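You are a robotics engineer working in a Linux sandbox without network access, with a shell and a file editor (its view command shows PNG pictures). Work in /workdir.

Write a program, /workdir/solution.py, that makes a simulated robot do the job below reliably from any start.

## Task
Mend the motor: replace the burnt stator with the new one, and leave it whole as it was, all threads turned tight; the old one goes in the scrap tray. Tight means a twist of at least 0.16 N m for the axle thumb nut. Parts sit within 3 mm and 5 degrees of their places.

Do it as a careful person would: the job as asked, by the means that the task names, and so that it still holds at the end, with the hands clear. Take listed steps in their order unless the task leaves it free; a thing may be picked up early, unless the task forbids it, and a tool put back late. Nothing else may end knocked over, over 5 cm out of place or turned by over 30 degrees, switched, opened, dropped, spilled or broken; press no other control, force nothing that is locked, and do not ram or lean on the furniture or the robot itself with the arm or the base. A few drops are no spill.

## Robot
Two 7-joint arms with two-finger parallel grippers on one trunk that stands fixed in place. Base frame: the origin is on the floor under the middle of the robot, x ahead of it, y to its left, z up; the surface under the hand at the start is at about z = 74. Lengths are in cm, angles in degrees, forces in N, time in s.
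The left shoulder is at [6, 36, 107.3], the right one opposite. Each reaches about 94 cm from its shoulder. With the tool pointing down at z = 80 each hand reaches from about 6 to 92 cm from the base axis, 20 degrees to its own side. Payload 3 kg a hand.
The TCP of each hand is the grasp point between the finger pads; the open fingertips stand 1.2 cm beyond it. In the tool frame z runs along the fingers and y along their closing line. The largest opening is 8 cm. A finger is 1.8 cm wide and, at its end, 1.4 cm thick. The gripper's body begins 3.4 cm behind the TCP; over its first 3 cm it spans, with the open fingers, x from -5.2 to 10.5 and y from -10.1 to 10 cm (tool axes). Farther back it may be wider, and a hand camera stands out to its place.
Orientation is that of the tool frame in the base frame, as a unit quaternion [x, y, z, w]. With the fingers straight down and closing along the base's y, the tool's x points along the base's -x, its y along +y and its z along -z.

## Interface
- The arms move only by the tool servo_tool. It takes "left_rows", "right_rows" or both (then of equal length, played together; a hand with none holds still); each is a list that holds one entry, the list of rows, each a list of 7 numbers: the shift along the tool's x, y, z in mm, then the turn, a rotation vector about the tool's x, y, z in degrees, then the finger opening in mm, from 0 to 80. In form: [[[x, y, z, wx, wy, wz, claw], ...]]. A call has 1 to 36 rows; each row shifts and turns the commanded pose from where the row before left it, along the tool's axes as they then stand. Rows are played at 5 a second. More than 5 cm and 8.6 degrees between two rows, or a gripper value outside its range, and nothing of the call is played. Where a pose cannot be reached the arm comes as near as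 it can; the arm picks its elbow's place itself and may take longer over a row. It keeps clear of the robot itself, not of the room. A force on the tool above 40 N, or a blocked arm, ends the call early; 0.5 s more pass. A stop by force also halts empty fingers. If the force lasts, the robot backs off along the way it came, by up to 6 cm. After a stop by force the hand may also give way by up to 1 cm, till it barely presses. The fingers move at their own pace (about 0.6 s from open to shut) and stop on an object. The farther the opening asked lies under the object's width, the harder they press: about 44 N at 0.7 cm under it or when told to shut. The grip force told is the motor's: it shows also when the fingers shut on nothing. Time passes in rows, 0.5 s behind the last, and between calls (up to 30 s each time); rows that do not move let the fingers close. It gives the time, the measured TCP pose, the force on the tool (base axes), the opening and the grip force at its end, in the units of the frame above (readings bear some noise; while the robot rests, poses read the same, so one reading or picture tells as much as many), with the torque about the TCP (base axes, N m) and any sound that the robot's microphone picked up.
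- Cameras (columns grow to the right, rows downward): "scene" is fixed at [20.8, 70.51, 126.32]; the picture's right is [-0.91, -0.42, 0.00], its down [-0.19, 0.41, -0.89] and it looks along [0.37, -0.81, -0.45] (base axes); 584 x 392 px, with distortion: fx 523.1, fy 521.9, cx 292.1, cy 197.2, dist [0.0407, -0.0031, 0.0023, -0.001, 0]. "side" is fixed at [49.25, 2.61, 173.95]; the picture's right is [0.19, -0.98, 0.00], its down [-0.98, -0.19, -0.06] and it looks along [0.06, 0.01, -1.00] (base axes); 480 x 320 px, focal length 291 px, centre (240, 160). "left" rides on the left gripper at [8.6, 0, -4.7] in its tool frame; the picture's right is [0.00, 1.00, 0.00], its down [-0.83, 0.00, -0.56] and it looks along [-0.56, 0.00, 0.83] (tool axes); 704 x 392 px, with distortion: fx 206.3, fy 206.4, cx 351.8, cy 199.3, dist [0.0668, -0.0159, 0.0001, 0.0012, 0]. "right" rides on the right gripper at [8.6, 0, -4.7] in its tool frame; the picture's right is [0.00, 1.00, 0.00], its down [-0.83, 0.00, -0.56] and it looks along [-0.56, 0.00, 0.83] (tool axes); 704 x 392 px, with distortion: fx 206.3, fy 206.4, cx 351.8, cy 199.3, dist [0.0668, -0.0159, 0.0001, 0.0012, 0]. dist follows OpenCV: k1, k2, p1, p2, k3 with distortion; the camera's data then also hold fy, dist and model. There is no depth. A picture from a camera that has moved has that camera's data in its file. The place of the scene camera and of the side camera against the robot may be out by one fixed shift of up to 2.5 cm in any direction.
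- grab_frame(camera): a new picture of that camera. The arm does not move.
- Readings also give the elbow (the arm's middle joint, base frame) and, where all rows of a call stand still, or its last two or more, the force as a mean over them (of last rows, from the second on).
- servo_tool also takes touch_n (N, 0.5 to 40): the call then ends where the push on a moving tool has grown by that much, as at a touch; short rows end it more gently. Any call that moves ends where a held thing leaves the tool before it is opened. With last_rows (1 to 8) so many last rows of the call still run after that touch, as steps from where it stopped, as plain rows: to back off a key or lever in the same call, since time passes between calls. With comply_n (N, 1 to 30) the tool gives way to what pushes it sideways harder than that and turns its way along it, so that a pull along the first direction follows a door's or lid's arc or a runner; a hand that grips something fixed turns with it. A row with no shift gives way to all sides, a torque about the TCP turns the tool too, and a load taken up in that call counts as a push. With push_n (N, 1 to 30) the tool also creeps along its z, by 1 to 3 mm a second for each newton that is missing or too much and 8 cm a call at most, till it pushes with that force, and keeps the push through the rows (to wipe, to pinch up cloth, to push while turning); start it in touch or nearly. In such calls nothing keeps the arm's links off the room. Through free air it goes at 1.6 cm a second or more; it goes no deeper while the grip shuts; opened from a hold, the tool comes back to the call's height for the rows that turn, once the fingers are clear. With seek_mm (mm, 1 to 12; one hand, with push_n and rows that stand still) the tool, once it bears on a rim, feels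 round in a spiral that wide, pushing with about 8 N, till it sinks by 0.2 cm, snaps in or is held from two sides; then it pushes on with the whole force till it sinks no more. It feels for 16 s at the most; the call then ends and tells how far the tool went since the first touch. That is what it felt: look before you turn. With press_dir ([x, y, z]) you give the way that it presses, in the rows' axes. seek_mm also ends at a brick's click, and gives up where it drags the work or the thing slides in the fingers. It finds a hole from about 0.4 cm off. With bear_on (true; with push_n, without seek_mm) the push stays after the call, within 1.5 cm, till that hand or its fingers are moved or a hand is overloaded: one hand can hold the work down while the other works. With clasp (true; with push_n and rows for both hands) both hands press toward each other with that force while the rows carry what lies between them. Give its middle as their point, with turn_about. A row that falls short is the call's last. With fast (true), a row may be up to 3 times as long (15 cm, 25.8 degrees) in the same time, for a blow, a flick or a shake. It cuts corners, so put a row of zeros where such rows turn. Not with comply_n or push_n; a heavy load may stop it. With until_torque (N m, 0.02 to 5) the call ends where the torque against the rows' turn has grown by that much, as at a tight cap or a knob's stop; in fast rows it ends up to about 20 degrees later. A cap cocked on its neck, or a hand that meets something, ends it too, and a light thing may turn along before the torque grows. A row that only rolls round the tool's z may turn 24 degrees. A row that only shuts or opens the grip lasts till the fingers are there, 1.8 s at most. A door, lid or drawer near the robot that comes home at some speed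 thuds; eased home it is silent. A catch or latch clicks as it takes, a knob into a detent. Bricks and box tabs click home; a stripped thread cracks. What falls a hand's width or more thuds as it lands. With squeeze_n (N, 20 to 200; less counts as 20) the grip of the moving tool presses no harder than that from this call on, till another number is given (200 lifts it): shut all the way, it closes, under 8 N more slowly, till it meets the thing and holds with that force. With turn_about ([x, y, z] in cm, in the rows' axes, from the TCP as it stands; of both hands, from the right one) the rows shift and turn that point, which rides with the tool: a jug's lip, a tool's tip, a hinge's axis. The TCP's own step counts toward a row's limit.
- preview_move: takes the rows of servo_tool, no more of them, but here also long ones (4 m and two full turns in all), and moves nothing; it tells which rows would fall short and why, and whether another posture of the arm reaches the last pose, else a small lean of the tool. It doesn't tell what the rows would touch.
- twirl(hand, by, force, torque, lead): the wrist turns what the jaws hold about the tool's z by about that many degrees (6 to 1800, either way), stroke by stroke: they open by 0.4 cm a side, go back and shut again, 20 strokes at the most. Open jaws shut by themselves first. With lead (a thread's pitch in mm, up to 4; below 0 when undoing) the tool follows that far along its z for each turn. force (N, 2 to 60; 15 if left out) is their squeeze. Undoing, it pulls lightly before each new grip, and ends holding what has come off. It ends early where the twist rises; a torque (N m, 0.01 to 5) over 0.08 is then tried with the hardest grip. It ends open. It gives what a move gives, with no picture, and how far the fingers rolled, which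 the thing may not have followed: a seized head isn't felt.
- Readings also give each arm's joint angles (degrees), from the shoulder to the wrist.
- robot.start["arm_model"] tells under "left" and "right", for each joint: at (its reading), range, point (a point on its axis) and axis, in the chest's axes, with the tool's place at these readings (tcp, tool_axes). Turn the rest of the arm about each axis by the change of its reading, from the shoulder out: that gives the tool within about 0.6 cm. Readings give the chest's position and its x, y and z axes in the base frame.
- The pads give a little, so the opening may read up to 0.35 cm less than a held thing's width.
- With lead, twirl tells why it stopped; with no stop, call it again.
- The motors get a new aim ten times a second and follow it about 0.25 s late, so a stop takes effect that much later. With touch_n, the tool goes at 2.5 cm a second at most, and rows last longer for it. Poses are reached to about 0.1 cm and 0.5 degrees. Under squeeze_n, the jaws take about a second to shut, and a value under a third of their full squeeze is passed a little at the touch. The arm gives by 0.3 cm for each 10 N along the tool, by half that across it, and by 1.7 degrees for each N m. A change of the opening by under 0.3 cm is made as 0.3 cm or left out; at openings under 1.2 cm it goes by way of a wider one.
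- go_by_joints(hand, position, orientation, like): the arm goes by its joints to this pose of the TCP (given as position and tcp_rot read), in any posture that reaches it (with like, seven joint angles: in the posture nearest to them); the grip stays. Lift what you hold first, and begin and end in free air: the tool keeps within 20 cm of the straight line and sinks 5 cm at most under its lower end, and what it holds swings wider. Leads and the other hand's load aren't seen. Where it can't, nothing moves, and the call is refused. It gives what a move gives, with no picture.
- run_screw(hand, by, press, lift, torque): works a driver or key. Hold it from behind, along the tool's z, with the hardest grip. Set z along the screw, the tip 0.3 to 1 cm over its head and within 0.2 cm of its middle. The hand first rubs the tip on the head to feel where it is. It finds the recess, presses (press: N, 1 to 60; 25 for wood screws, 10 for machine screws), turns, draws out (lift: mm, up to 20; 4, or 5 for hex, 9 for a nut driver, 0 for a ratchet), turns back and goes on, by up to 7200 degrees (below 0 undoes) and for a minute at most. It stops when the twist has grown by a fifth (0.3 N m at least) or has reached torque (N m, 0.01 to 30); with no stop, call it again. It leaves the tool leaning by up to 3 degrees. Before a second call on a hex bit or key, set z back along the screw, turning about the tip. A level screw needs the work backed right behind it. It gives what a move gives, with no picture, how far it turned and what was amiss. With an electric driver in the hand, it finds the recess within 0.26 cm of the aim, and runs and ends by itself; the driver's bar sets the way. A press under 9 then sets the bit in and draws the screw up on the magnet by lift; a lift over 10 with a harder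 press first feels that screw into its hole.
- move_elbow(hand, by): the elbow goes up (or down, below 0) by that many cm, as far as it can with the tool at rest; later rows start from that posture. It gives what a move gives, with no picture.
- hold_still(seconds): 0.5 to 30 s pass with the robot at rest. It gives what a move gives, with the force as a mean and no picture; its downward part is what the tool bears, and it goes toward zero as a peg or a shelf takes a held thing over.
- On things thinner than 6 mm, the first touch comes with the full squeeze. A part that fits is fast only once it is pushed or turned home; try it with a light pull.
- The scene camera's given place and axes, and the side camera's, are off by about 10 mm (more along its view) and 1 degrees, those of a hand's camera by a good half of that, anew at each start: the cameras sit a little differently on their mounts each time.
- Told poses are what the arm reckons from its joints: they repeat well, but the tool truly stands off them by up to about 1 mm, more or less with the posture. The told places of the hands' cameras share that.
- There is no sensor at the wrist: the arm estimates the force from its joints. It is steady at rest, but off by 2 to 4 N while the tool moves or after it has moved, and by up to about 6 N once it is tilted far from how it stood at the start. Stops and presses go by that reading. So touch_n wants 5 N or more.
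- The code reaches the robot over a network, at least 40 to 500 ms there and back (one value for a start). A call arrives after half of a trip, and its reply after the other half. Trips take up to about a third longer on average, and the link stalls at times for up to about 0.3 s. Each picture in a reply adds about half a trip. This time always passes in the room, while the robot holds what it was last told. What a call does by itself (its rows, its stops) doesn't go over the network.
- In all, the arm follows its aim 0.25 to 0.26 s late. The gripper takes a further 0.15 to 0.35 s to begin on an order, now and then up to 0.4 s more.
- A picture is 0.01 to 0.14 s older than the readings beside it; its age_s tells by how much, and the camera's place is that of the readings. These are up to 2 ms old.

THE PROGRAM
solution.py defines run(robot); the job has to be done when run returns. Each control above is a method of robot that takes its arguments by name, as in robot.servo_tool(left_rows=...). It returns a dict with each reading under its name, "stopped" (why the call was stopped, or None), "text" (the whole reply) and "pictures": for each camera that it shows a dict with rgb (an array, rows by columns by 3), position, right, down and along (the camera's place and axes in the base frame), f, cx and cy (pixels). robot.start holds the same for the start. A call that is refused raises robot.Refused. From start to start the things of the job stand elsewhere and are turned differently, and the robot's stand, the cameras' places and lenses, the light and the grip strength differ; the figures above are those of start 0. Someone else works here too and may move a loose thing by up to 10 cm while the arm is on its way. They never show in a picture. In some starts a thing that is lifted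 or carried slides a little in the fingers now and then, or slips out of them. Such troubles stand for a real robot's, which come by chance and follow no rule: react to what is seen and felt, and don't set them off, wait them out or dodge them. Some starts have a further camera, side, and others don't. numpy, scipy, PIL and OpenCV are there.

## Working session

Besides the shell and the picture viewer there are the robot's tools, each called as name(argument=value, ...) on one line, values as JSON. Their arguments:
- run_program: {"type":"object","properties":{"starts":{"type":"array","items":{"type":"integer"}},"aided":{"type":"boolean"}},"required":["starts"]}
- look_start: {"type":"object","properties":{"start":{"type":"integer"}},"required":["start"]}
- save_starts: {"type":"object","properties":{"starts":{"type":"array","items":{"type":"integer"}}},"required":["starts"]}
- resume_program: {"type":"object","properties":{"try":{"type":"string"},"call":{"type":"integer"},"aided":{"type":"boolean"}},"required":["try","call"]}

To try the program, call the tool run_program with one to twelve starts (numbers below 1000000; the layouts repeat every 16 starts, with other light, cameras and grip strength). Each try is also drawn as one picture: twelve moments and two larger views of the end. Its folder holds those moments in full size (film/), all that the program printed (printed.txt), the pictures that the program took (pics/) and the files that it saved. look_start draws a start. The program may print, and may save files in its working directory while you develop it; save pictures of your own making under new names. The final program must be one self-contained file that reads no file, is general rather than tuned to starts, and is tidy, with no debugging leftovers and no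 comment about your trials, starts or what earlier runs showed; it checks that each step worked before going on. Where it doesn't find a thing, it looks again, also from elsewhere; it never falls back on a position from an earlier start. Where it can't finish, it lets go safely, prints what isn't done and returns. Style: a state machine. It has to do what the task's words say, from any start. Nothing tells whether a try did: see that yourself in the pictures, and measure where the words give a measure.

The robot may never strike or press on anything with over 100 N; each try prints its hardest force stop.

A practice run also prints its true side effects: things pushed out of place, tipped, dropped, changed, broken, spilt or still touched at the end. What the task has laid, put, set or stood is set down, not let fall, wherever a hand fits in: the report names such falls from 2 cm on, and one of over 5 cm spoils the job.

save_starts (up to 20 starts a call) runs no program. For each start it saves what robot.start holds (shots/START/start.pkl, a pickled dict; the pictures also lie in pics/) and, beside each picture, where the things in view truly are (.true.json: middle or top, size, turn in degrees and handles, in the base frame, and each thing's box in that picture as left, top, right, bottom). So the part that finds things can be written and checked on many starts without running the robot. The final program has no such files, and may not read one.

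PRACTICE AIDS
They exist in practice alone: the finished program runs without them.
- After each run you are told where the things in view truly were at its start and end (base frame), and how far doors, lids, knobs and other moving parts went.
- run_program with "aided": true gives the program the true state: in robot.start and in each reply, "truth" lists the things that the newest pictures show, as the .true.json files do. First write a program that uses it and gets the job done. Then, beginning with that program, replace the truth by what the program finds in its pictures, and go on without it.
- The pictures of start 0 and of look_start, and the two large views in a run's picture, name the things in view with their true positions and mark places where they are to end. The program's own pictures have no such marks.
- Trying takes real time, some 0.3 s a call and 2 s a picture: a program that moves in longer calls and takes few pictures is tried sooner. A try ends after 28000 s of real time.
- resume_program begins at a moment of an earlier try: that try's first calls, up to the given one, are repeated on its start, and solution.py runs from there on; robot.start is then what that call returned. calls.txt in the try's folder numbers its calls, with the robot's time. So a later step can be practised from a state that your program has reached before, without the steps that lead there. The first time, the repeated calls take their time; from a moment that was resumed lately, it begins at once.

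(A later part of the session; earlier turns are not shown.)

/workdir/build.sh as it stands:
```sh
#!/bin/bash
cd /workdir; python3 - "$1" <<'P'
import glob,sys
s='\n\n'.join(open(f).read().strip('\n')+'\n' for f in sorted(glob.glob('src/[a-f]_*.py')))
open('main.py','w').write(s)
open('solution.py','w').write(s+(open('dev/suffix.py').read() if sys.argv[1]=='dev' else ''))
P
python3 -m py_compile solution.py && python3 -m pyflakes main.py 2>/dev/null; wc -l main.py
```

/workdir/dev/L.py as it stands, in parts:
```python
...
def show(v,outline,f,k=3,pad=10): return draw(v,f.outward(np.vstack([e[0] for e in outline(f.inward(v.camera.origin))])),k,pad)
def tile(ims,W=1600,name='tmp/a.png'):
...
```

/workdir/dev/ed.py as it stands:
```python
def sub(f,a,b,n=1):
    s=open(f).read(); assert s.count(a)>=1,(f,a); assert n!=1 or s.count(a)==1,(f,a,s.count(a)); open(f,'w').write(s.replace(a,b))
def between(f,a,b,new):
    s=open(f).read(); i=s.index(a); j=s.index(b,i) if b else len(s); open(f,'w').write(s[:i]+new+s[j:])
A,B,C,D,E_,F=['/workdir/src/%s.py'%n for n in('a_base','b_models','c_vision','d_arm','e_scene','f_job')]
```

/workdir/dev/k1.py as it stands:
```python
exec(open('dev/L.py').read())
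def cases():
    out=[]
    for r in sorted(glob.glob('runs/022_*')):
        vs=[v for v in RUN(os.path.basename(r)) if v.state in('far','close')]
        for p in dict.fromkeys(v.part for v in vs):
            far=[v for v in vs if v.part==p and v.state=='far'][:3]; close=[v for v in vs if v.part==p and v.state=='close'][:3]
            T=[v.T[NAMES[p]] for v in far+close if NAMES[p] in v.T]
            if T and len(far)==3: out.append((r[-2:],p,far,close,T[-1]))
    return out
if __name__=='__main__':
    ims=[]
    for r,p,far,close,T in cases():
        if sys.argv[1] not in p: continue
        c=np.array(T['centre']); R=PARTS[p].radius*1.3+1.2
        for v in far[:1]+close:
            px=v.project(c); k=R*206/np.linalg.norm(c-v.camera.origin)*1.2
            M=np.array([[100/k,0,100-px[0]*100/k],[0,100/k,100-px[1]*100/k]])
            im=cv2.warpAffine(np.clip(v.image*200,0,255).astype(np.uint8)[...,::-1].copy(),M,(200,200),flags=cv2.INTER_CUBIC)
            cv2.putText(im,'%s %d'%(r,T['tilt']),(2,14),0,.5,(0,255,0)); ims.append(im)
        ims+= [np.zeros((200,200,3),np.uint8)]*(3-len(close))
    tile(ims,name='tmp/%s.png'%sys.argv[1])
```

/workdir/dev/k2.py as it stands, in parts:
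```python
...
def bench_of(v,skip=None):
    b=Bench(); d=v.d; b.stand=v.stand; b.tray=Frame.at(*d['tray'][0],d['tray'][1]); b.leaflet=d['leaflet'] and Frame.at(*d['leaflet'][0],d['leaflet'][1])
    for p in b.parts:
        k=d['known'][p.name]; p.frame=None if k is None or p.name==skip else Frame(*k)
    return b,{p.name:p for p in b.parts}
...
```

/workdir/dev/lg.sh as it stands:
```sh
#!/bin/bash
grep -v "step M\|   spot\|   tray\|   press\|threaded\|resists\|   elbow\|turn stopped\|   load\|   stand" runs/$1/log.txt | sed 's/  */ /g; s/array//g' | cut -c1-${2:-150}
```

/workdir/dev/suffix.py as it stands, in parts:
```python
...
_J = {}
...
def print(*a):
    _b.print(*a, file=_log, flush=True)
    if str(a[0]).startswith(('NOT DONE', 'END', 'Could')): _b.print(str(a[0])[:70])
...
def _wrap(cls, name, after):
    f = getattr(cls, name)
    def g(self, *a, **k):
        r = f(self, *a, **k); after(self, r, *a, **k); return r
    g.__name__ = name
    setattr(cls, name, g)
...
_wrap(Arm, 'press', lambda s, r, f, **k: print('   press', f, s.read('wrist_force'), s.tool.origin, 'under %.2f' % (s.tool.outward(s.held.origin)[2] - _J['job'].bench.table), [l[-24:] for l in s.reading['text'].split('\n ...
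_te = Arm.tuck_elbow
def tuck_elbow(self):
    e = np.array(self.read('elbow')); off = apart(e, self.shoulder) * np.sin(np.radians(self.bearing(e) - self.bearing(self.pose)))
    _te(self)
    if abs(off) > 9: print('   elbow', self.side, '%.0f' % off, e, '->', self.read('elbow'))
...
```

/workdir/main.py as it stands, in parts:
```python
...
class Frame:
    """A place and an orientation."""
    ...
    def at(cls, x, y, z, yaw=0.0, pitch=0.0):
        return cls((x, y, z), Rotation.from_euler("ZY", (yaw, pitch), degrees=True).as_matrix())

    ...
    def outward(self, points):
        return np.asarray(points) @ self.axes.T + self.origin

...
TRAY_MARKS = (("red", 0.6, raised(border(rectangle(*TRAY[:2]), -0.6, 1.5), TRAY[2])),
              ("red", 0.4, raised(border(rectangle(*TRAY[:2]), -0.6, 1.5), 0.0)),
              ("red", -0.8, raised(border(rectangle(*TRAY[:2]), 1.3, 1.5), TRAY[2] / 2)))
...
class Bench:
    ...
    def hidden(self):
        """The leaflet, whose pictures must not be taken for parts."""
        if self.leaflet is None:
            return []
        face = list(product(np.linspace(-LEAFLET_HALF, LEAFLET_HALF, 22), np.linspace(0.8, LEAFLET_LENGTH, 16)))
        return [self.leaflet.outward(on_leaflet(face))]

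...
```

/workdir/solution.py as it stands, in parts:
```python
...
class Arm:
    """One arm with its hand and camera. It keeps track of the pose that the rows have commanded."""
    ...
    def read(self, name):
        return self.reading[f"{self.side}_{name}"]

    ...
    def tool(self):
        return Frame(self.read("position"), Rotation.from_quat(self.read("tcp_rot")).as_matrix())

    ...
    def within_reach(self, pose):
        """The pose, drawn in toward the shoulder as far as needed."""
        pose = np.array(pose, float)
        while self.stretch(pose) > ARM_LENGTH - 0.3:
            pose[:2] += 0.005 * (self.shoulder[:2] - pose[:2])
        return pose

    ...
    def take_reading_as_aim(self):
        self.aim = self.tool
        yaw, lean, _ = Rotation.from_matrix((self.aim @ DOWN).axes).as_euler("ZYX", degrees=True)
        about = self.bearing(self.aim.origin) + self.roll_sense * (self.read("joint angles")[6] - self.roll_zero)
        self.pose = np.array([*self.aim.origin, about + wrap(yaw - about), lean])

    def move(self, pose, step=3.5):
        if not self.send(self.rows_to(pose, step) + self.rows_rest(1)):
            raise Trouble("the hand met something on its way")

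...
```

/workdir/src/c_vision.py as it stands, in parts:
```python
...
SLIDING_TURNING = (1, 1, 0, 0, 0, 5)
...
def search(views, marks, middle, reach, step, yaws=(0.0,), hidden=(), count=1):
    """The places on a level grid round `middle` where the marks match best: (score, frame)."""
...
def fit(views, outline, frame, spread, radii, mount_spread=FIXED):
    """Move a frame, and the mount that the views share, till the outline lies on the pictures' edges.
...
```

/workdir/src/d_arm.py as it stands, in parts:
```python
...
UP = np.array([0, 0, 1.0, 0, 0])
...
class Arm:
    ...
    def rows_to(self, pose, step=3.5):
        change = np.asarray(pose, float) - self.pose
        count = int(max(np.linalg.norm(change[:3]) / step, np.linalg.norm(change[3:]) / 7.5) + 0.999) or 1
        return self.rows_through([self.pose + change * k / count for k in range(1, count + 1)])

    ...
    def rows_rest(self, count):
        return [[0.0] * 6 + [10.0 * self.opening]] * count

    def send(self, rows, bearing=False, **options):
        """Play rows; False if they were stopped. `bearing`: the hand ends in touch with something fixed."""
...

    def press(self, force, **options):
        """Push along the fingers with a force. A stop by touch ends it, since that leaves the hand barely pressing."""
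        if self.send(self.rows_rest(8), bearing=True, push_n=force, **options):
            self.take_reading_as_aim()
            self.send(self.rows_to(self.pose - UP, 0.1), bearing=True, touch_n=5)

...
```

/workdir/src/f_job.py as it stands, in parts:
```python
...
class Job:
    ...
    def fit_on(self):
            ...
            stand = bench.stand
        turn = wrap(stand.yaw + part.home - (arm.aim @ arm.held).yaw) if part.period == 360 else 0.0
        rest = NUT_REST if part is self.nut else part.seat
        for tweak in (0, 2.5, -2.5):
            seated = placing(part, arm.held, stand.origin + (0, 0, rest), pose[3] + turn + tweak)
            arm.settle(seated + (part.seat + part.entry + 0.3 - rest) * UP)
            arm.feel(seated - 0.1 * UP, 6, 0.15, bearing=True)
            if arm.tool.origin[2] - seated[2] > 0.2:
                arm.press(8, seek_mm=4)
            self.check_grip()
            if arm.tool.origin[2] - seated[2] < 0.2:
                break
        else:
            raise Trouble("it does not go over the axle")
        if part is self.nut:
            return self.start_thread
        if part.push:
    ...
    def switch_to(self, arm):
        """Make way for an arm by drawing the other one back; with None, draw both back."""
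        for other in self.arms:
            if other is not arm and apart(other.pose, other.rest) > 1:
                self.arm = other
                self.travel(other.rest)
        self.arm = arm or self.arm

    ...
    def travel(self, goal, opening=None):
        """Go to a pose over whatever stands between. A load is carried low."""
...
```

```bash
cd /workdir; ./build.sh final; cat >> solution.py <<'E'

np.set_printoptions(precision=0, suppress=True, linewidth=200)
def run(robot):
    arms=[Arm(robot,s) for s in('left','right')]
    def say(a,t): print(t,a.side[0],a.tool.origin,np.array(a.read('joint angles'))[:4],np.array(a.read('elbow')))
    def tuck(a):
        a.reading=robot.move_elbow(hand=a.side,by=10); a.take_reading_as_aim()
    for a in arms: a.move(a.rest); say(a,'rest')
    a=arms[1]; via=a.rest+(34,0,-3,0,0)
    for mode in ('via','viatuck'):
      for p in ((69,13,90,0,0),(68,-19,90,-90,0),(45,4,90,90,0),(72,-1,92,110,0)):
        up=a.within_reach((*p[:2],105,*p[3:]))
        a.move(up); a.move(p); say(a,'out')
        a.move(up); a.move(via); say(a,' via')
        if mode=='viatuck': tuck(a); say(a,' tuck')
        a.move(a.rest); say(a,'  rest')
E
```

```text
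1600 main.py
```

run_program(starts=[104], aided=true)

```text
start 104: the program ran to its end; ended at 117 s after 46 calls; force stops 0; side effects: none; picture: runs/027_start104/film.png
truly, at the start (base frame, cm): new stator middle [83.8, -2.7, 74.7], turned -94.0 degrees; brass collar middle [75.5, -1.0, 81.5], turned -90.0 degrees; motor bell middle [75.5, -1.0, 79.9], turned -90.0 degrees; axle thumb nut middle [75.5, -1.0, 82.6], turned -90.0 degrees; burnt stator middle [75.5, -1.0, 79.5], turned -90.0 degrees; scrap tray top [77.0, 23.0, 74.4], turned -90.0 degrees; scrap tray middle [77.0, 23.0, 75.5], turned -90.0 degrees
truly, at the end (base frame, cm): new stator middle [83.8, -2.7, 74.7], turned -94.0 degrees; brass collar middle [75.5, -1.0, 81.5], turned -90.0 degrees; motor bell middle [75.5, -1.0, 79.9], turned -90.0 degrees; axle thumb nut middle [75.5, -1.0, 82.6], turned -90.0 degrees; burnt stator middle [75.5, -1.0, 79.5], turned -90.0 degrees; scrap tray top [77.0, 23.0, 74.4], turned -90.0 degrees
rest l [ 37.  36. 108.] [  2. -45.  -2. 157.] [-10.  37. 136.]
rest r [ 37. -36. 108.] [  5. -45.  -4. 157.] [-10. -38. 136.]
out r [69. 13. 90.] [32. 63. 13. 45.] [ 32. -18. 114.]
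 via r [ 71. -36. 105.] [-4. 19.  4. 97.] [ 24. -36. 135.]
  rest r [ 37. -36. 108.] [ -5. -45.   4. 157.] [-10. -34. 135.]
out r [ 68. -19.  90.] [ -4.  30.  22. 106.] [ 29. -35. 131.]
 via r [ 71. -36. 105.] [-26.  21.  30.  97.] [ 24. -40. 134.]
  rest r [ 37. -36. 108.] [-25. -48.  22. 157.] [-10. -25. 134.]
out r [45.  4. 90.] [  3.  22.  43. 124.] [ 23. -30. 134.]
 via r [ 71. -36. 105.] [-22.  21.  26.  96.] [ 24. -40. 134.]
  rest r [ 37. -36. 108.] [-20. -47.  18. 157.] [-10. -28. 135.]
out r [72. -1. 92.] [ 8. 49. 30. 72.] [ 34. -28. 122.]
 via r [ 71. -36. 105.] [-11.  19.  13.  97.] [ 24. -38. 134.]
  rest r [ 37. -36. 108.] [-11. -46.  10. 157.] [-10. -31. 135.]
out r [69. 13. 90.] [27. 66. 26. 43.] [ 33. -18. 114.]
 via r [ 71. -36. 105.] [-25.  21.  28.  97.] [ 24. -40. 134.]
 tuck r [ 71. -36. 105.] [-25.  21.  28.  97.] [ 24. -40. 134.]
  rest r [ 37. -36. 108.] [-23. -48.  21. 157.] [-10. -26. 134.]
out r [ 68. -19.  90.] [-13.  32.  31. 105.] [ 29. -37. 130.]
 via r [ 71. -36. 105.] [-33.  23.  38.  96.] [ 24. -42. 134.]
 tuck r [ 71. -36. 105.] [-22.  21.  26.  96.] [ 24. -40. 134.]
  rest r [ 37. -36. 108.] [-19. -47.  17. 157.] [-10. -28. 135.]
out r [45.  4. 90.] [  8.  20.  38. 125.] [ 22. -29. 135.]
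 via r [ 71. -36. 105.] [-13.  19.  15.  97.] [ 24. -38. 134.]
 tuck r [ 71. -36. 105.] [-13.  19.  15.  96.] [ 24. -38. 134.]
  rest r [ 37. -36. 108.] [-14. -46.  12. 157.] [-10. -30. 135.]
out r [72. -1. 92.] [11. 48. 25. 73.] [ 33. -27. 123.]
 via r [ 71. -36. 105.] [-5. 19.  6. 96.] [ 24. -37. 134.]
 tuck r [ 71. -36. 105.] [-5. 19.  6. 96.] [ 24. -37. 134.]
  rest r [ 37. -36. 108.] [ -5. -45.   5. 157.] [-10. -34. 135.]
```

```bash
cd /workdir; python3 - <<'E'
exec(open('dev/ed.py').read())
sub(F,'''        """Make way for an arm by drawing the other one back; with None, draw both back."""
''','''        """Make way for an arm by drawing the other one back; with None, draw both back.

        An arm swings aside while it is stretched and then draws straight in, which keeps its elbow off the walls.
        """
''')
sub(F,'''                self.travel(other.rest)
''','''                self.travel(other.rest + (33, 0, 0, 0, 0))
                self.travel(other.rest)
''')
E
grep -B3 -A4 "passed its limit" runs/025_start107/log.txt | cut -c1-230;  grep -h -B1 "press 26" runs/025*/log.txt | cut -c1-170
```

```text
[203 t384] fit_on bell
   load v206 True [-0.02  0.    1.69] -> [0.07 0.03 1.69] turn -0.5 [75.48 -6.1  84.32] y30.4 t0 T ([75.5, -6.1], 84.3, -90.0, 0) stand d [0.02 0.03] 0.76 yaw 15 gap 5.59
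   press 8 [0.8, -0.9, 1.1] [75.55 -6.04 80.52] under 4.83 ['uch: [-0.05, 0.0, -2.73]']
      [214] stopped in row 6 (right hand): the force on the tool passed its limit at 40 N (the readings are from after the ['heard: snap']
   press 26 [-2.5, -2.2, 1.5] [75.6  -6.03 80.3 ] under 4.61 []
   spot v217 bell [75.54 -6.04 78.67] y35.8 t0 T ([75.5, -6.0], 78.7, -88.0, 0)
[217 t406] pick collar
   grasp [ 59.62 -16.06  75.4    0.07   0.  ] 3.62 right
      [208]  ['heard: snap']
   press 26 [-0.1, -2.3, -0.3] [ 65.5  -10.98  80.35] under 4.68 []
--
      [209]  ['heard: snap']
   press 26 [-0.3, 1.4, 1.3] [70.57 -1.05 80.41] under 4.66 []
--
      [230]  ['heard: snap']
   press 26 [-6.2, -3.8, 2.6] [75.49 -5.94 80.38] under 4.68 []
--
      [195]  ['heard: snap']
   press 26 [-3.7, -3.6, 0.5] [75.62 -1.07 80.39] under 4.68 []
--
      [198]  ['heard: snap']
   press 26 [-0.2, -1.0, 1.4] [75.53 -0.97 80.23] under 4.53 []
--
      [179]  ['heard: snap']
   press 26 [1.0, 2.6, -1.7] [ 50.41 -10.96  80.19] under 4.56 []
--
      [214] stopped in row 6 (right hand): the force on the tool passed its limit at 40 N (the readings are from after the ['heard: snap']
   press 26 [-2.5, -2.2, 1.5] [75.6  -6.03 80.3 ] under 4.61 []
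--
      [263] stopped in row 4 (right hand): the force on the tool changed by as much as was asked; the commanded pose now l ['heard: snap']
   press 26 [-6.6, -3.3, 2.0] [ 80.49 -10.99  80.37] under 4.69 []
--
      [215]  ['heard: snap']
   press 26 [-4.6, -0.9, 2.3] [75.58 -6.07 80.39] under 4.69 []
--
      [205]  ['heard: snap']
   press 26 [-0.3, -0.9, -0.8] [ 75.49 -11.01  80.36] under 4.66 []
--
      [215] stopped in row 4 (right hand): the force on the tool changed by as much as was asked; the commanded pose now l ['heard: snap']
   press 26 [1.6, -1.0, 2.2] [ 75.61 -10.99  80.33] under 4.69 []
```

```bash
cd /workdir; python3 - <<'E'
exec(open('dev/ed.py').read())
between(D,'    def press(','    def tuck_elbow','''    def seek(self):
        """Feel round for the way down. A stop by touch ends it, since that leaves the hand barely pressing."""
        if self.send(self.rows_rest(8), bearing=True, push_n=8, seek_mm=4):
            self.take_reading_as_aim()
            self.send(self.rows_to(self.pose - UP, 0.1), bearing=True, touch_n=5)

    def press(self, force):
        """Push down slowly till the force has grown by so much, and ease off."""
        if self.send(self.rows_to(self.pose - 1.4 * UP, 0.1), bearing=True, touch_n=force):
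            self.send(self.rows_to(self.pose + (self.tool.origin[2] - self.pose[2]) * UP), bearing=True)

''')
sub(F,'arm.press(8, seek_mm=4)','arm.seek()')
sub(B,'push=26','push=25')
sub('dev/suffix.py',"_te = Arm.tuck_elbow","_wrap(Arm, 'seek', lambda s, r: print('   press seek', s.tool.origin, 'under %.2f' % (s.tool.outward(s.held.origin)[2] - _J['job'].bench.table), [l[-24:] for l in s.reading['text'].split('\\n') if 'first touch' in l]))\n_te = Arm.tuck_elbow")
E
./build.sh dev
```

```text
1609 main.py
```

run_program(starts=[106,112,113,114,115,120,122,124,138,136,118,121], aided=true)

```text
start 106: the program ran to its end; ended at 678 s after 358 calls; force stops 0; side effects: none; picture: runs/028_start106/film.png
truly, at the start (base frame, cm): new stator middle [66.3, -18.0, 74.7], turned 164.0 degrees; brass collar middle [75.5, 4.0, 81.5], turned -90.0 degrees; motor bell middle [75.5, 4.0, 79.9], turned -90.0 degrees; axle thumb nut middle [75.5, 4.0, 82.6], turned -90.0 degrees; burnt stator middle [75.5, 4.0, 79.5], turned -90.0 degrees; scrap tray top [65.4, 4.5, 74.4], turned 89.0 degrees; scrap tray middle [65.4, 4.5, 75.5], turned 89.0 degrees
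truly, at the end (base frame, cm): new stator middle [75.5, 4.0, 79.5], turned -90.0 degrees; brass collar middle [75.5, 4.0, 81.5], turned -175.0 degrees; motor bell middle [75.5, 4.0, 79.9], turned -100.0 degrees; axle thumb nut middle [75.5, 4.0, 82.6], turned -75.0 degrees; burnt stator middle [65.5, 4.5, 75.1], turned -120.0 degrees; scrap tray top [65.4, 4.5, 74.4], turned 89.0 degrees
END calls 358 t 678 cpu 19

start 112: the program ran to its end; ended at 616 s after 280 calls; force stops 0; side effects: none; picture: runs/028_start112/film.png
truly, at the start (base frame, cm): new stator middle [47.9, -11.1, 74.7], turned 106.0 degrees; brass collar middle [65.5, -1.0, 81.5], turned -90.0 degrees; motor bell middle [65.5, -1.0, 79.9], turned -90.0 degrees; axle thumb nut middle [65.5, -1.0, 82.6], turned -90.0 degrees; burnt stator middle [65.5, -1.0, 79.5], turned -90.0 degrees; scrap tray top [67.0, 23.0, 74.4], turned -90.0 degrees; scrap tray middle [67.0, 23.0, 75.5], turned -90.0 degrees; leaflet middle [91.5, 8.4, 87.3], turned -74.0 degrees
truly, at the end (base frame, cm): new stator middle [65.5, -1.0, 79.5], turned -88.0 degrees; brass collar middle [65.5, -1.0, 81.5], turned -89.0 degrees; motor bell middle [65.5, -1.0, 79.9], turned -91.0 degrees; axle thumb nut middle [65.5, -1.0, 82.6], turned -78.0 degrees; burnt stator middle [67.6, 23.0, 75.1], turned -120.0 degrees; scrap tray top [67.0, 23.0, 74.4], turned -90.0 degrees
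END calls 280 t 616 cpu 16

start 113: the program ran to its end; ended at 655 s after 323 calls; force stops 0; side effects: none; picture: runs/028_start113/film.png
truly, at the start (base frame, cm): new stator middle [56.7, -10.9, 74.7], turned -9.0 degrees; brass collar middle [70.5, -6.0, 81.5], turned -90.0 degrees; motor bell middle [70.5, -6.0, 79.9], turned -90.0 degrees; axle thumb nut middle [70.5, -6.0, 82.6], turned -90.0 degrees; burnt stator middle [70.5, -6.0, 79.5], turned -90.0 degrees; scrap tray top [72.0, 18.0, 74.4], turned -90.0 degrees; scrap tray middle [72.0, 18.0, 75.5], turned -90.0 degrees
truly, at the end (base frame, cm): new stator middle [70.5, -6.0, 79.5], turned -90.0 degrees; brass collar middle [70.5, -6.0, 81.5], turned -90.0 degrees; motor bell middle [70.5, -6.0, 79.9], turned -91.0 degrees; axle thumb nut middle [70.5, -6.0, 82.6], turned -34.0 degrees; burnt stator middle [72.2, 18.1, 75.1], turned -61.0 degrees; scrap tray top [72.0, 18.0, 74.4], turned -90.0 degrees
END calls 323 t 655 cpu 20

start 114: the program ran to its end; ended at 552 s after 291 calls; force stops 0; side effects: none; picture: runs/028_start114/film.png
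truly, at the start (base frame, cm): new stator middle [61.5, -16.5, 74.7], turned 129.0 degrees; brass collar middle [70.5, -16.0, 81.5], turned -90.0 degrees; motor bell middle [70.5, -16.0, 79.9], turned -90.0 degrees; axle thumb nut middle [70.5, -16.0, 82.6], turned -90.0 degrees; burnt stator middle [70.5, -16.0, 79.5], turned -90.0 degrees; scrap tray top [72.0, 8.0, 74.4], turned -90.0 degrees; scrap tray middle [72.0, 8.0, 75.5], turned -90.0 degrees
truly, at the end (base frame, cm): new stator middle [70.5, -16.0, 79.5], turned -91.0 degrees; brass collar middle [70.5, -16.0, 81.5], turned -154.0 degrees; motor bell middle [70.5, -16.0, 79.9], turned -97.0 degrees; axle thumb nut middle [70.5, -16.0, 82.6], turned -84.0 degrees; burnt stator middle [70.7, 8.3, 75.1], turned -89.0 degrees; scrap tray top [72.0, 8.0, 74.4], turned -90.0 degrees
END calls 291 t 551 cpu 14

start 115: the program ran to its end; ended at 531 s after 301 calls; force stops 0; side effects: none; picture: runs/028_start115/film.png
truly, at the start (base frame, cm): new stator middle [70.8, -28.1, 74.7], turned 105.0 degrees; brass collar middle [65.5, -11.0, 81.5], turned -90.0 degrees; motor bell middle [65.5, -11.0, 79.9], turned -90.0 degrees; axle thumb nut middle [65.5, -11.0, 82.6], turned -90.0 degrees; burnt stator middle [65.5, -11.0, 79.5], turned -90.0 degrees; scrap tray top [67.0, 13.0, 74.4], turned -90.0 degrees; scrap tray middle [67.0, 13.0, 75.5], turned -90.0 degrees
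truly, at the end (base frame, cm): new stator middle [65.5, -11.0, 79.5], turned -91.0 degrees; brass collar middle [65.5, -11.0, 81.5], turned -146.0 degrees; motor bell middle [65.5, -11.0, 79.9], turned -100.0 degrees; axle thumb nut middle [65.5, -11.0, 82.6], turned -81.0 degrees; burnt stator middle [67.6, 13.1, 75.1], turned -120.0 degrees; scrap tray top [67.0, 13.0, 74.4], turned -90.0 degrees
END calls 301 t 531 cpu 17

start 120: the program ran to its end; ended at 656 s after 332 calls; force stops 0; side effects: none; picture: runs/028_start120/film.png
truly, at the start (base frame, cm): new stator middle [83.8, -2.7, 74.7], turned -94.0 degrees; brass collar middle [75.5, -1.0, 81.5], turned -90.0 degrees; motor bell middle [75.5, -1.0, 79.9], turned -90.0 degrees; axle thumb nut middle [75.5, -1.0, 82.6], turned -90.0 degrees; burnt stator middle [75.5, -1.0, 79.5], turned -90.0 degrees; scrap tray top [77.0, 23.0, 74.4], turned -90.0 degrees; scrap tray middle [77.0, 23.0, 75.5], turned -90.0 degrees
truly, at the end (base frame, cm): new stator middle [75.5, -1.0, 79.5], turned -90.0 degrees; brass collar middle [75.5, -1.0, 81.5], turned 171.0 degrees; motor bell middle [75.5, -1.0, 79.9], turned -99.0 degrees; axle thumb nut middle [75.5, -1.0, 82.6], turned -80.0 degrees; burnt stator middle [77.2, 22.8, 75.1], turned -59.0 degrees; scrap tray top [77.0, 23.0, 74.4], turned -90.0 degrees
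END calls 332 t 656 cpu 17

start 122: the program ran to its end; ended at 684 s after 336 calls; force stops 0; side effects: none; picture: runs/028_start122/film.png
truly, at the start (base frame, cm): new stator middle [66.3, -18.0, 74.7], turned 164.0 degrees; brass collar middle [75.5, 4.0, 81.5], turned -90.0 degrees; motor bell middle [75.5, 4.0, 79.9], turned -90.0 degrees; axle thumb nut middle [75.5, 4.0, 82.6], turned -90.0 degrees; burnt stator middle [75.5, 4.0, 79.5], turned -90.0 degrees; scrap tray top [65.4, 4.5, 74.4], turned 89.0 degrees; scrap tray middle [65.4, 4.5, 75.5], turned 89.0 degrees
truly, at the end (base frame, cm): new stator middle [75.5, 4.0, 79.5], turned -90.0 degrees; brass collar middle [75.5, 4.0, 81.5], turned -148.0 degrees; motor bell middle [75.5, 4.0, 79.9], turned -98.0 degrees; axle thumb nut middle [75.5, 4.0, 82.6], turned -80.0 degrees; burnt stator middle [65.5, 4.5, 75.1], turned -61.0 degrees; scrap tray top [65.4, 4.5, 74.4], turned 89.0 degrees
END calls 336 t 684 cpu 16

start 124: the program ran to its end; ended at 1261 s after 676 calls; force stops 0; side effects: none; picture: runs/028_start124/film.png
truly, at the start (base frame, cm): new stator middle [62.4, -28.9, 74.7], turned -126.0 degrees; brass collar middle [80.5, -11.0, 81.5], turned -90.0 degrees; motor bell middle [80.5, -11.0, 79.9], turned -90.0 degrees; axle thumb nut middle [80.5, -11.0, 82.6], turned -90.0 degrees; burnt stator middle [80.5, -11.0, 79.5], turned -90.0 degrees; scrap tray top [82.0, 13.0, 74.4], turned -90.0 degrees; scrap tray middle [82.0, 13.0, 75.5], turned -90.0 degrees; leaflet middle [96.4, -20.4, 87.3], turned -93.0 degrees
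truly, at the end (base frame, cm): new stator middle [62.4, -28.9, 74.7], turned -126.0 degrees; brass collar middle [64.5, -1.0, 74.4], turned -113.0 degrees; motor bell middle [76.5, -30.9, 75.1], turned -105.0 degrees; axle thumb nut middle [66.5, -11.0, 74.6], turned -23.0 degrees; burnt stator middle [64.5, 12.9, 74.7], turned -90.0 degrees; scrap tray top [82.0, 13.0, 74.4], turned -90.0 degrees
NOT DONE:
END calls 676 t 1260 cpu 66

start 138: the program ran to its end; ended at 589 s after 317 calls; force stops 0; side effects: none; picture: runs/028_start138/film.png
truly, at the start (base frame, cm): new stator middle [66.3, -18.0, 74.7], turned 164.0 degrees; brass collar middle [75.5, 4.0, 81.5], turned -90.0 degrees; motor bell middle [75.5, 4.0, 79.9], turned -90.0 degrees; axle thumb nut middle [75.5, 4.0, 82.6], turned -90.0 degrees; burnt stator middle [75.5, 4.0, 79.5], turned -90.0 degrees; scrap tray top [65.4, 4.5, 74.4], turned 89.0 degrees; scrap tray middle [65.4, 4.5, 75.5], turned 89.0 degrees
truly, at the end (base frame, cm): new stator middle [75.5, 4.0, 79.5], turned -91.0 degrees; brass collar middle [75.5, 4.0, 81.5], turned 179.0 degrees; motor bell middle [75.5, 4.0, 79.9], turned -98.0 degrees; axle thumb nut middle [75.5, 4.0, 82.6], turned -79.0 degrees; burnt stator middle [65.5, 4.5, 75.1], turned -61.0 degrees; scrap tray top [65.4, 4.5, 74.4], turned 89.0 degrees
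END calls 317 t 589 cpu 17

start 136: the program ran to its end; ended at 601 s after 325 calls; force stops 0; side effects: none; picture: runs/028_start136/film.png
truly, at the start (base frame, cm): new stator middle [83.8, -2.7, 74.7], turned -94.0 degrees; brass collar middle [75.5, -1.0, 81.5], turned -90.0 degrees; motor bell middle [75.5, -1.0, 79.9], turned -90.0 degrees; axle thumb nut middle [75.5, -1.0, 82.6], turned -90.0 degrees; burnt stator middle [75.5, -1.0, 79.5], turned -90.0 degrees; scrap tray top [77.0, 23.0, 74.4], turned -90.0 degrees; scrap tray middle [77.0, 23.0, 75.5], turned -90.0 degrees
truly, at the end (base frame, cm): new stator middle [75.5, -1.0, 79.5], turned -89.0 degrees; brass collar middle [75.5, -1.0, 81.5], turned -147.0 degrees; motor bell middle [75.5, -1.0, 79.9], turned -94.0 degrees; axle thumb nut middle [75.5, -1.0, 82.6], turned -80.0 degrees; burnt stator middle [78.2, 22.3, 75.1], turned -120.0 degrees; scrap tray top [77.0, 23.0, 74.4], turned -90.0 degrees
END calls 325 t 601 cpu 17

start 118: the program ran to its end; ended at 663 s after 315 calls; force stops 0; side effects: none; picture: runs/028_start118/film.png
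truly, at the start (base frame, cm): new stator middle [86.0, -23.6, 74.7], turned 30.0 degrees; brass collar middle [75.5, -6.0, 81.5], turned -90.0 degrees; motor bell middle [75.5, -6.0, 79.9], turned -90.0 degrees; axle thumb nut middle [75.5, -6.0, 82.6], turned -90.0 degrees; burnt stator middle [75.5, -6.0, 79.5], turned -90.0 degrees; scrap tray top [77.0, 18.0, 74.4], turned -90.0 degrees; scrap tray middle [77.0, 18.0, 75.5], turned -90.0 degrees
truly, at the end (base frame, cm): new stator middle [75.5, -6.0, 79.5], turned -89.0 degrees; brass collar middle [75.5, -6.0, 81.5], turned -90.0 degrees; motor bell middle [75.5, -6.0, 79.9], turned -89.0 degrees; axle thumb nut middle [75.5, -6.0, 82.6], turned -80.0 degrees; burnt stator middle [77.1, 17.9, 75.1], turned -117.0 degrees; scrap tray top [77.0, 18.0, 74.4], turned -90.0 degrees
END calls 315 t 663 cpu 17

start 121: the program ran to its end; ended at 767 s after 532 calls; force stops 0; side effects: none; picture: runs/028_start121/film.png
truly, at the start (base frame, cm): new stator middle [58.4, -15.5, 74.7], turned 78.0 degrees; brass collar middle [50.5, -11.0, 81.5], turned -90.0 degrees; motor bell middle [50.5, -11.0, 79.9], turned -90.0 degrees; axle thumb nut middle [50.5, -11.0, 82.6], turned -90.0 degrees; burnt stator middle [50.5, -11.0, 79.5], turned -90.0 degrees; scrap tray top [52.0, 13.0, 74.4], turned -90.0 degrees; scrap tray middle [52.0, 13.0, 75.5], turned -90.0 degrees; leaflet middle [79.7, -10.0, 87.3], turned -103.0 degrees
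truly, at the end (base frame, cm): new stator middle [50.5, -11.0, 79.5], turned -90.0 degrees; brass collar middle [50.5, -11.0, 81.5], turned -90.0 degrees; motor bell middle [50.5, -11.0, 79.9], turned -91.0 degrees; axle thumb nut middle [50.5, -11.0, 82.6], turned -78.0 degrees; burnt stator middle [52.4, 12.9, 75.1], turned -62.0 degrees; scrap tray top [52.0, 13.0, 74.4], turned -90.0 degrees; scrap tray middle [52.0, 13.0, 75.5], turned -90.0 degrees; leaflet middle [79.7, -10.0, 87.3], turned -103.0 degrees
Could not tidy up: the arm fell short of its pose
NOT DONE:
END calls 532 t 767 cpu 60
```

```bash
cd /workdir; grep -v "step M" runs/028_start124/log.txt | cut -c1-190 | sed -n 18,70p; echo ======; grep -v "step M" runs/028_start121/log.txt | cut -c1-190 | grep -n -m1 -A24 Setback;  grep -H "Setback\|stopped in" runs/028*/log.txt | grep -v "start12[14]\|torque grew\|it sank" | cut -c10-190; grep -h "press 25" runs/028*/log.txt | cut -c1-100; grep -c snap runs/028*/log.txt | cut -d: -f2 | xargs
```

```text
[118 t246] pick bell
   grasp [ 80.55 -10.97  80.46  14.98   0.  ] 7.6 right
      [125]  ['heard: pop']
[125 t261] park bell
   parking [ 76.55 -30.97  75.75   0.    -0.23] 7.6
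   spot v132 bell [ 76.54 -30.9   74.06] y14.9 t0 T ([76.5, -30.9], 74.0, -105.0, 0)
[132 t276] pick burnt stator
   grasp [ 80.55 -10.97  80.26  -0.02   0.  ] 6.6 right
[142 t294] park burnt stator
   parking [64.57  9.02 75.44  0.   -0.11] 6.6
   spot v149 burnt stator [64.52  9.   74.06] y0.5 t0 T ([64.5, 9.0], 74.0, -90.0, 0)
[149 t308] pick burnt stator
   grasp [64.52  9.   75.46  0.55  0.  ] 6.6 left
   spot v163 burnt stator [64.52  9.05 74.06] y0.5 t0 T ([64.5, 9.0], 74.0, -90.0, 0)
[171 t360] scrap burnt stator
   tray v174 True [83.28 13.   74.06] y-0.2 t0 T [([82.0, 13.0], -90.0)]
[174 t364] park burnt stator
   parking [68.58 13.03 75.49  0.    0.23] 6.6
   spot v182 burnt stator [68.59 13.07 74.06] y-0.0 t0 T ([68.5, 13.0], 74.0, -90.0, 0)
[182 t380] pick burnt stator
   grasp [68.59 13.07 75.51 -0.02 -3.  ] 6.6 right
   spot v188 burnt stator [68.58 13.04 74.06] y-0.0 t0 T ([68.5, 13.0], 74.0, -90.0, 0)
[194 t412] park burnt stator
   parking [64.59 13.03 75.51  0.   -3.21] 6.6
   spot v201 burnt stator [64.54 13.05 74.06] y0.3 t0 T ([64.5, 13.0], 74.0, -90.0, 0)
[201 t424] pick burnt stator
   grasp [64.54 13.05 75.46  0.31  0.  ] 6.6 right
   spot v204 burnt stator [64.56 13.06 74.06] y0.3 t0 T ([64.5, 13.0], 74.0, -90.0, 0)
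[212 t442] park burnt stator
   parking [64.63 13.03 75.51  0.    0.11] 6.6
   spot v219 burnt stator [64.53 13.08 74.06] y-0.1 t0 T ([64.4, 13.0], 74.0, -90.0, 0)
[219 t455] pick burnt stator
   grasp [64.53 13.08 75.46 -0.14  0.  ] 6.6 right
   spot v221 burnt stator [64.53 13.08 74.06] y-0.1 t0 T ([64.4, 13.0], 74.0, -90.0, 0)
[229 t471] park burnt stator
   parking [64.51 13.02 75.52  0.    0.23] 6.6
   spot v236 burnt stator [64.54 13.06 74.06] y0.3 t0 T ([64.5, 13.0], 74.0, -90.0, 0)
[236 t484] pick burnt stator
   grasp [64.54 13.06 75.46  0.31  0.  ] 6.6 right
   spot v238 burnt stator [64.56 13.07 74.06] y0.3 t0 T ([64.5, 13.0], 74.0, -90.0, 0)
[246 t501] park burnt stator
   parking [64.6  13.03 75.52  0.   -0.11] 6.6
   spot v253 burnt stator [64.53 13.07 74.06] y0.3 t0 T ([64.5, 13.0], 74.0, -90.0, 0)
[253 t513] pick burnt stator
   grasp [64.53 13.07 75.46  0.31  0.  ] 6.6 right
   spot v255 burnt stator [64.52 13.04 74.06] y0.3 t0 T ([64.5, 13.0], 74.0, -90.0, 0)
[260 t526] park burnt stator
   parking [64.55 13.02 75.47  0.    0.11] 6.6
   spot v267 burnt stator [64.61 13.24 74.06] y0.3 t0 T ([64.5, 13.2], 74.0, -90.0, 0)
[267 t538] pick burnt stator
   grasp [64.61 13.24 75.46  0.31  0.  ] 6.6 right
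   spot v269 burnt stator [64.61 13.25 74.06] y0.3 t0 T ([64.5, 13.2], 74.0, -90.0, 0)
[277 t554] park burnt stator
======
42:Setback in 'fit_on' (bell): it slipped from the fingers
43-[174 t305] recover bell
44-[175 t307] find bell
45-   spot v189 bell None T ([38.1, -22.1], 74.0, -79.0, 0)
46-   identify v189 bell at [ 44.42 -29.32  76.11] -> None T ([38.1, -22.1], 74.0, -79.0, 0)
47-   elbow right 10 [ 14.69 -24.71 136.69] -> [14.69, -24.71, 136.69]
48-   elbow right 10 [ 14.39 -23.9  136.38] -> [14.39, -23.9, 136.38]
49-   spot v195 bell None T ([38.1, -22.1], 74.0, -79.0, 0)
50-   identify v195 bell at [ 44.72 -27.22  76.11] -> None T ([38.1, -22.1], 74.0, -79.0, 0)
51-   spot v200 bell None T ([38.1, -22.1], 74.0, -79.0, 0)
52-   identify v200 bell at [48.62 -7.42 82.51] -> None T ([38.1, -22.1], 74.0, -79.0, 0)
53-   spot v210 bell None T ([38.1, -22.1], 74.0, -79.0, 0)
54-   identify v210 bell at [49.29  5.77 77.71] -> None T ([38.1, -22.1], 74.0, -79.0, 0)
55-   elbow right 10 [ 14.77 -13.78 129.58] -> [14.77, -13.78, 129.58]
56-   elbow right 10 [ 15.41 -12.49 127.91] -> [15.41, -12.49, 127.91]
57-   spot v215 bell None T ([38.1, -22.1], 74.0, -79.0, 0)
58-   identify v215 bell at [49.59  7.87 76.11] -> None T ([38.1, -22.1], 74.0, -79.0, 0)
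59-   spot v220 bell None T ([38.1, -22.1], 74.0, -79.0, 0)
60-   identify v220 bell at [48.99  3.97 79.31] -> None T ([38.1, -22.1], 74.0, -79.0, 0)
61-   elbow right 9 [ 14.5 -15.6 131.3] -> [14.5, -15.6, 131.3]
62-   elbow right -13 [ 15.11 -45.41 137.22] -> [15.11, -45.41, 137.22]
63-   elbow right -12 [ 18.49 -43.29 136.6 ] -> [18.49, -43.29, 136.6]
64-   spot v230 bell [ 38.15 -22.18  74.01] y41.6 t0 T ([38.1, -22.1], 74.0, -79.0, 0)
65-   identify v230 bell at [ 38.29 -21.53  75.71] -> [ 38.15 -22.18  74.01] y41.6 t0 T ([38.1, -22.1], 74.0, -79.0, 0)
66-[230 t397] pick bell
start112/log.txt:      [190] stopped in row 14 (right hand): the force on the tool changed by as much as was asked; the commanded pose now  ['heard: snap']
start113/log.txt:      [188] stopped in row 13 (right hand): the force on the tool changed by as much as was asked; the commanded pose now  ['heard: snap']
start113/log.txt:      [220] stopped in row 6 (right hand): the held thing left the tool; the commanded pose is now the measured one 
start113/log.txt:Setback in 'fit_on' (thumb nut): it slipped from the fingers
start118/log.txt:      [231] stopped in row 14 (right hand): the force on the tool changed by as much as was asked; the commanded pose now  ['heard: snap']
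   press 25 [1.2, -1.9, 0.9] [75.6   3.91 80.77] under 4.83 []
   press 25 [2.1, 0.7, 1.4] [65.54 -1.04 80.4 ] under 4.66 []
   press 25 [0.1, 1.1, 2.7] [70.49 -6.02 80.32] under 4.71 []
   press 25 [-0.1, 0.1, 2.3] [ 70.6  -15.91  80.67] under 4.83 []
   press 25 [0.7, -0.1, 0.4] [ 65.65 -11.    80.42] under 4.77 []
   press 25 [-1.2, -1.6, 0.7] [75.55 -6.07 80.46] under 4.68 []
   press 25 [0.4, -0.6, 0.9] [75.6  -0.98 80.51] under 4.81 []
   press 25 [-1.0, -0.9, -0.7] [ 50.46 -11.01  80.39] under 4.70 []
   press 25 [0.5, 0.5, 1.7] [75.5   3.92 80.53] under 4.83 []
   press 25 [-2.0, -0.6, -0.2] [75.58 -1.   80.54] under 4.83 []
   press 25 [-1.2, 0.6, 1.2] [75.53  3.94 80.52] under 4.83 []
1 1 1 1 1 1 1 1 1 0 1 1
```

```bash
cd /workdir; bash dev/lg.sh 028_start121 150 | sed -n '/\[230 /,$p' | head -60; cat > dev/n3.py <<'E'
exec(open('dev/k2.py').read().split(chr(10)+"if __name__")[0])
v=RV('runs/028_start124/v174.pkl'); b,P=bench_of(v); print(b.tray.origin,b.tray.yaw,v.tool.origin,v.mount)
(score, guess), = search([v], TRAY_MARKS, np.array([*b.tray.origin[:2], b.table]), 12, 0.5, range(-90, 90, 5), b.hidden())
f,sh=fit([v], tray_outline, guess, SLIDING_TURNING, (10, 6, 3)); print(score,guess.origin,guess.yaw,f.origin,f.yaw,sh)
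tile([show(v,tray_outline,f,2,30),show(v,tray_outline,Frame.at(82,13,b.table),2,30)])
E
OMP_NUM_THREADS=1 python3 dev/n3.py;  grep -h "tray v" runs/02[58]*/log.txt | python3 -c "
import sys,re,numpy as np
for l in sys.stdin:
    m=re.search(r'True \[(.*?)\] y(.*?) t0 T \[\(\[(.*?)\], (.*?)\)',l)
    if m:
        e=np.array(m[1].split(),float)[:2]-np.array(m[3].split(','),float); print('%.1f'%np.hypot(*e),end=' ')
"
```

```text
[230 t397] pick bell
 grasp [ 38.15 -22.18 75.71 -3.42 0. ] 7.6 right
[238 t412] fit_on bell
 [248] stopped in row 11 (right hand): the force on the tool changed by as much as was asked; the commanded pose now ['heard: snap']
[251 t432] pick collar
 grasp [ 50.49 -29.05 75.41 -0.54 0. ] 3.62 right
[261 t446] fit_on collar
[271 t460] pick thumb nut
 grasp [62.53 -5.05 75.41 -0.3 0. ] 4.52 right
[280 t473] fit_on thumb nut
[287 t484] start_thread thumb nut
[291 t490] screw_down thumb nut
[356 t605] inspect thumb nut
Setback in 'inspect' (burnt stator): the arm fell short of its pose
[359 t610] recover burnt stator
[360 t611] find burnt stator
 identify v371 burnt stator at [52.06 12.62 75.71] -> [52.38 12.85 74.41] y0.0 t0 T ([52.4, 12.9], 74.4, -62.0, 0)
[371 t619] inspect thumb nut
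Setback in 'inspect' (burnt stator): the arm fell short of its pose
[373 t622] recover burnt stator
[374 t623] find burnt stator
 identify v384 burnt stator at [52.08 12.55 75.71] -> [52.14 12.57 75.27] y-24.1 t2 T ([52.4, 12.9], 74.4, -62.0, 0)
[384 t630] pick burnt stator
 grasp [52.12 12.55 76.59 35.92 0. ] 6.612601471290561 right
Setback in 'pick' (burnt stator): the arm fell short of its pose
[386 t634] recover burnt stator
[387 t635] find burnt stator
 identify v397 burnt stator at [52.14 12.57 75.71] -> [52.21 12.68 74.85] y0.2 t1 T ([52.4, 12.9], 74.4, -62.0, 0)
[397 t642] pick burnt stator
 grasp [52.2 12.68 76.21 30.25 0. ] 5.80388449192651 right
Setback in 'pick' (burnt stator): the arm fell short of its pose
[399 t647] recover burnt stator
[400 t648] find burnt stator
 identify v410 burnt stator at [52.21 12.68 75.31] -> [52.22 12.69 74.88] y165.0 t1 T ([52.4, 12.9], 74.4, -62.0, 0)
[410 t655] pick burnt stator
 grasp [ 52.2 12.68 76.22 -35. 0. ] 6.6320512216169645 right
Setback in 'pick' (burnt stator): the arm fell short of its pose
[412 t660] recover burnt stator
[413 t661] find burnt stator
 identify v423 burnt stator at [52.22 12.69 75.31] -> [52.36 12.89 74.41] y0.0 t0 T ([52.4, 12.9], 74.4, -62.0, 0)
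[423 t669] inspect thumb nut
Setback in 'inspect' (burnt stator): the arm fell short of its pose
[425 t672] recover burnt stator
[426 t673] find burnt stator
 identify v436 burnt stator at [52.66 13.19 74.51] -> [52.34 12.92 74.41] y0.0 t0 T ([52.4, 12.9], 74.4, -62.0, 0)
[436 t680] inspect thumb nut
Setback in 'inspect' (burnt stator): the arm fell short of its pose
[438 t683] recover burnt stator
[439 t684] find burnt stator
 identify v449 burnt stator at [52.34 12.92 74.91] -> [52.26 12.8 74.41] y0.0 t0 T ([52.4, 12.9], 74.4, -62.0, 0)
[449 t691] inspect thumb nut
Setback in 'inspect' (burnt stator): the arm fell short of its pose
[451 t694] recover burnt stator
[452 t695] find burnt stator
 identify v462 burnt stator at [52.56 13.4 74.51] -> [52.32 12.93 74.41] y0.0 t0 T ([52.4, 12.9], 74.4, -62.0, 0)
[462 t703] inspect thumb nut
Setback in 'inspect' (burnt stator): the arm fell short of its pose
[464 t706] recover burnt stator
[465 t707] find burnt stator
 identify v475 burnt stator at [52.62 13.23 74.51] -> [52.34 12.87 74.41] y0.0 t0 T ([52.4, 12.9], 74.4, -62.0, 0)
[82.31 12.91 74.06] -0.8073582823508186 [80.85 12.92 80.07] [ 0.31 -0.24  0.19 -0.32 -0.24  0.28]
0.5915862917900085 [82.81 12.91 74.06] 0.0 [83.28 13.   74.06] -0.20575818521366146 0.45555555555555555
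0.3 0.5 0.1 0.1 0.3 0.6 0.0 1.2 0.5 1.2 1.8 0.1 0.4 0.1 1.3 0.0 1.0 1.1 0.1 0.3 0.5 0.5 0.3 0.1 0.2 0.2 0.3 0.4 0.1 0.1 0.1 0.2 0.6 0.4 0.1 1.3 0.0 0.2 0.2 0.2 0.1 0.6 0.4 0.2 0.2 0.2 0.3 0.0 0.1 0.0 1.1 0.6 0.5 0.0 0.2 0.2 0.5 0.1 0.1 0.1 0.6 0.3 0.1 0.2 0.2 0.6 0.1 0.2 0.4 0.3 0.2 0.2 0.0 0.6 0.5 0.1 0.1 0.2 0.4 0.1 1.4 0.3 0.6 0.1 0.2 0.4 0.4 0.1 0.1 0.3 0.1 0.1 0.3 1.3 0.3 1.4 1.4 0.1 0.1 0.1 0.2 0.1 0.1 
```

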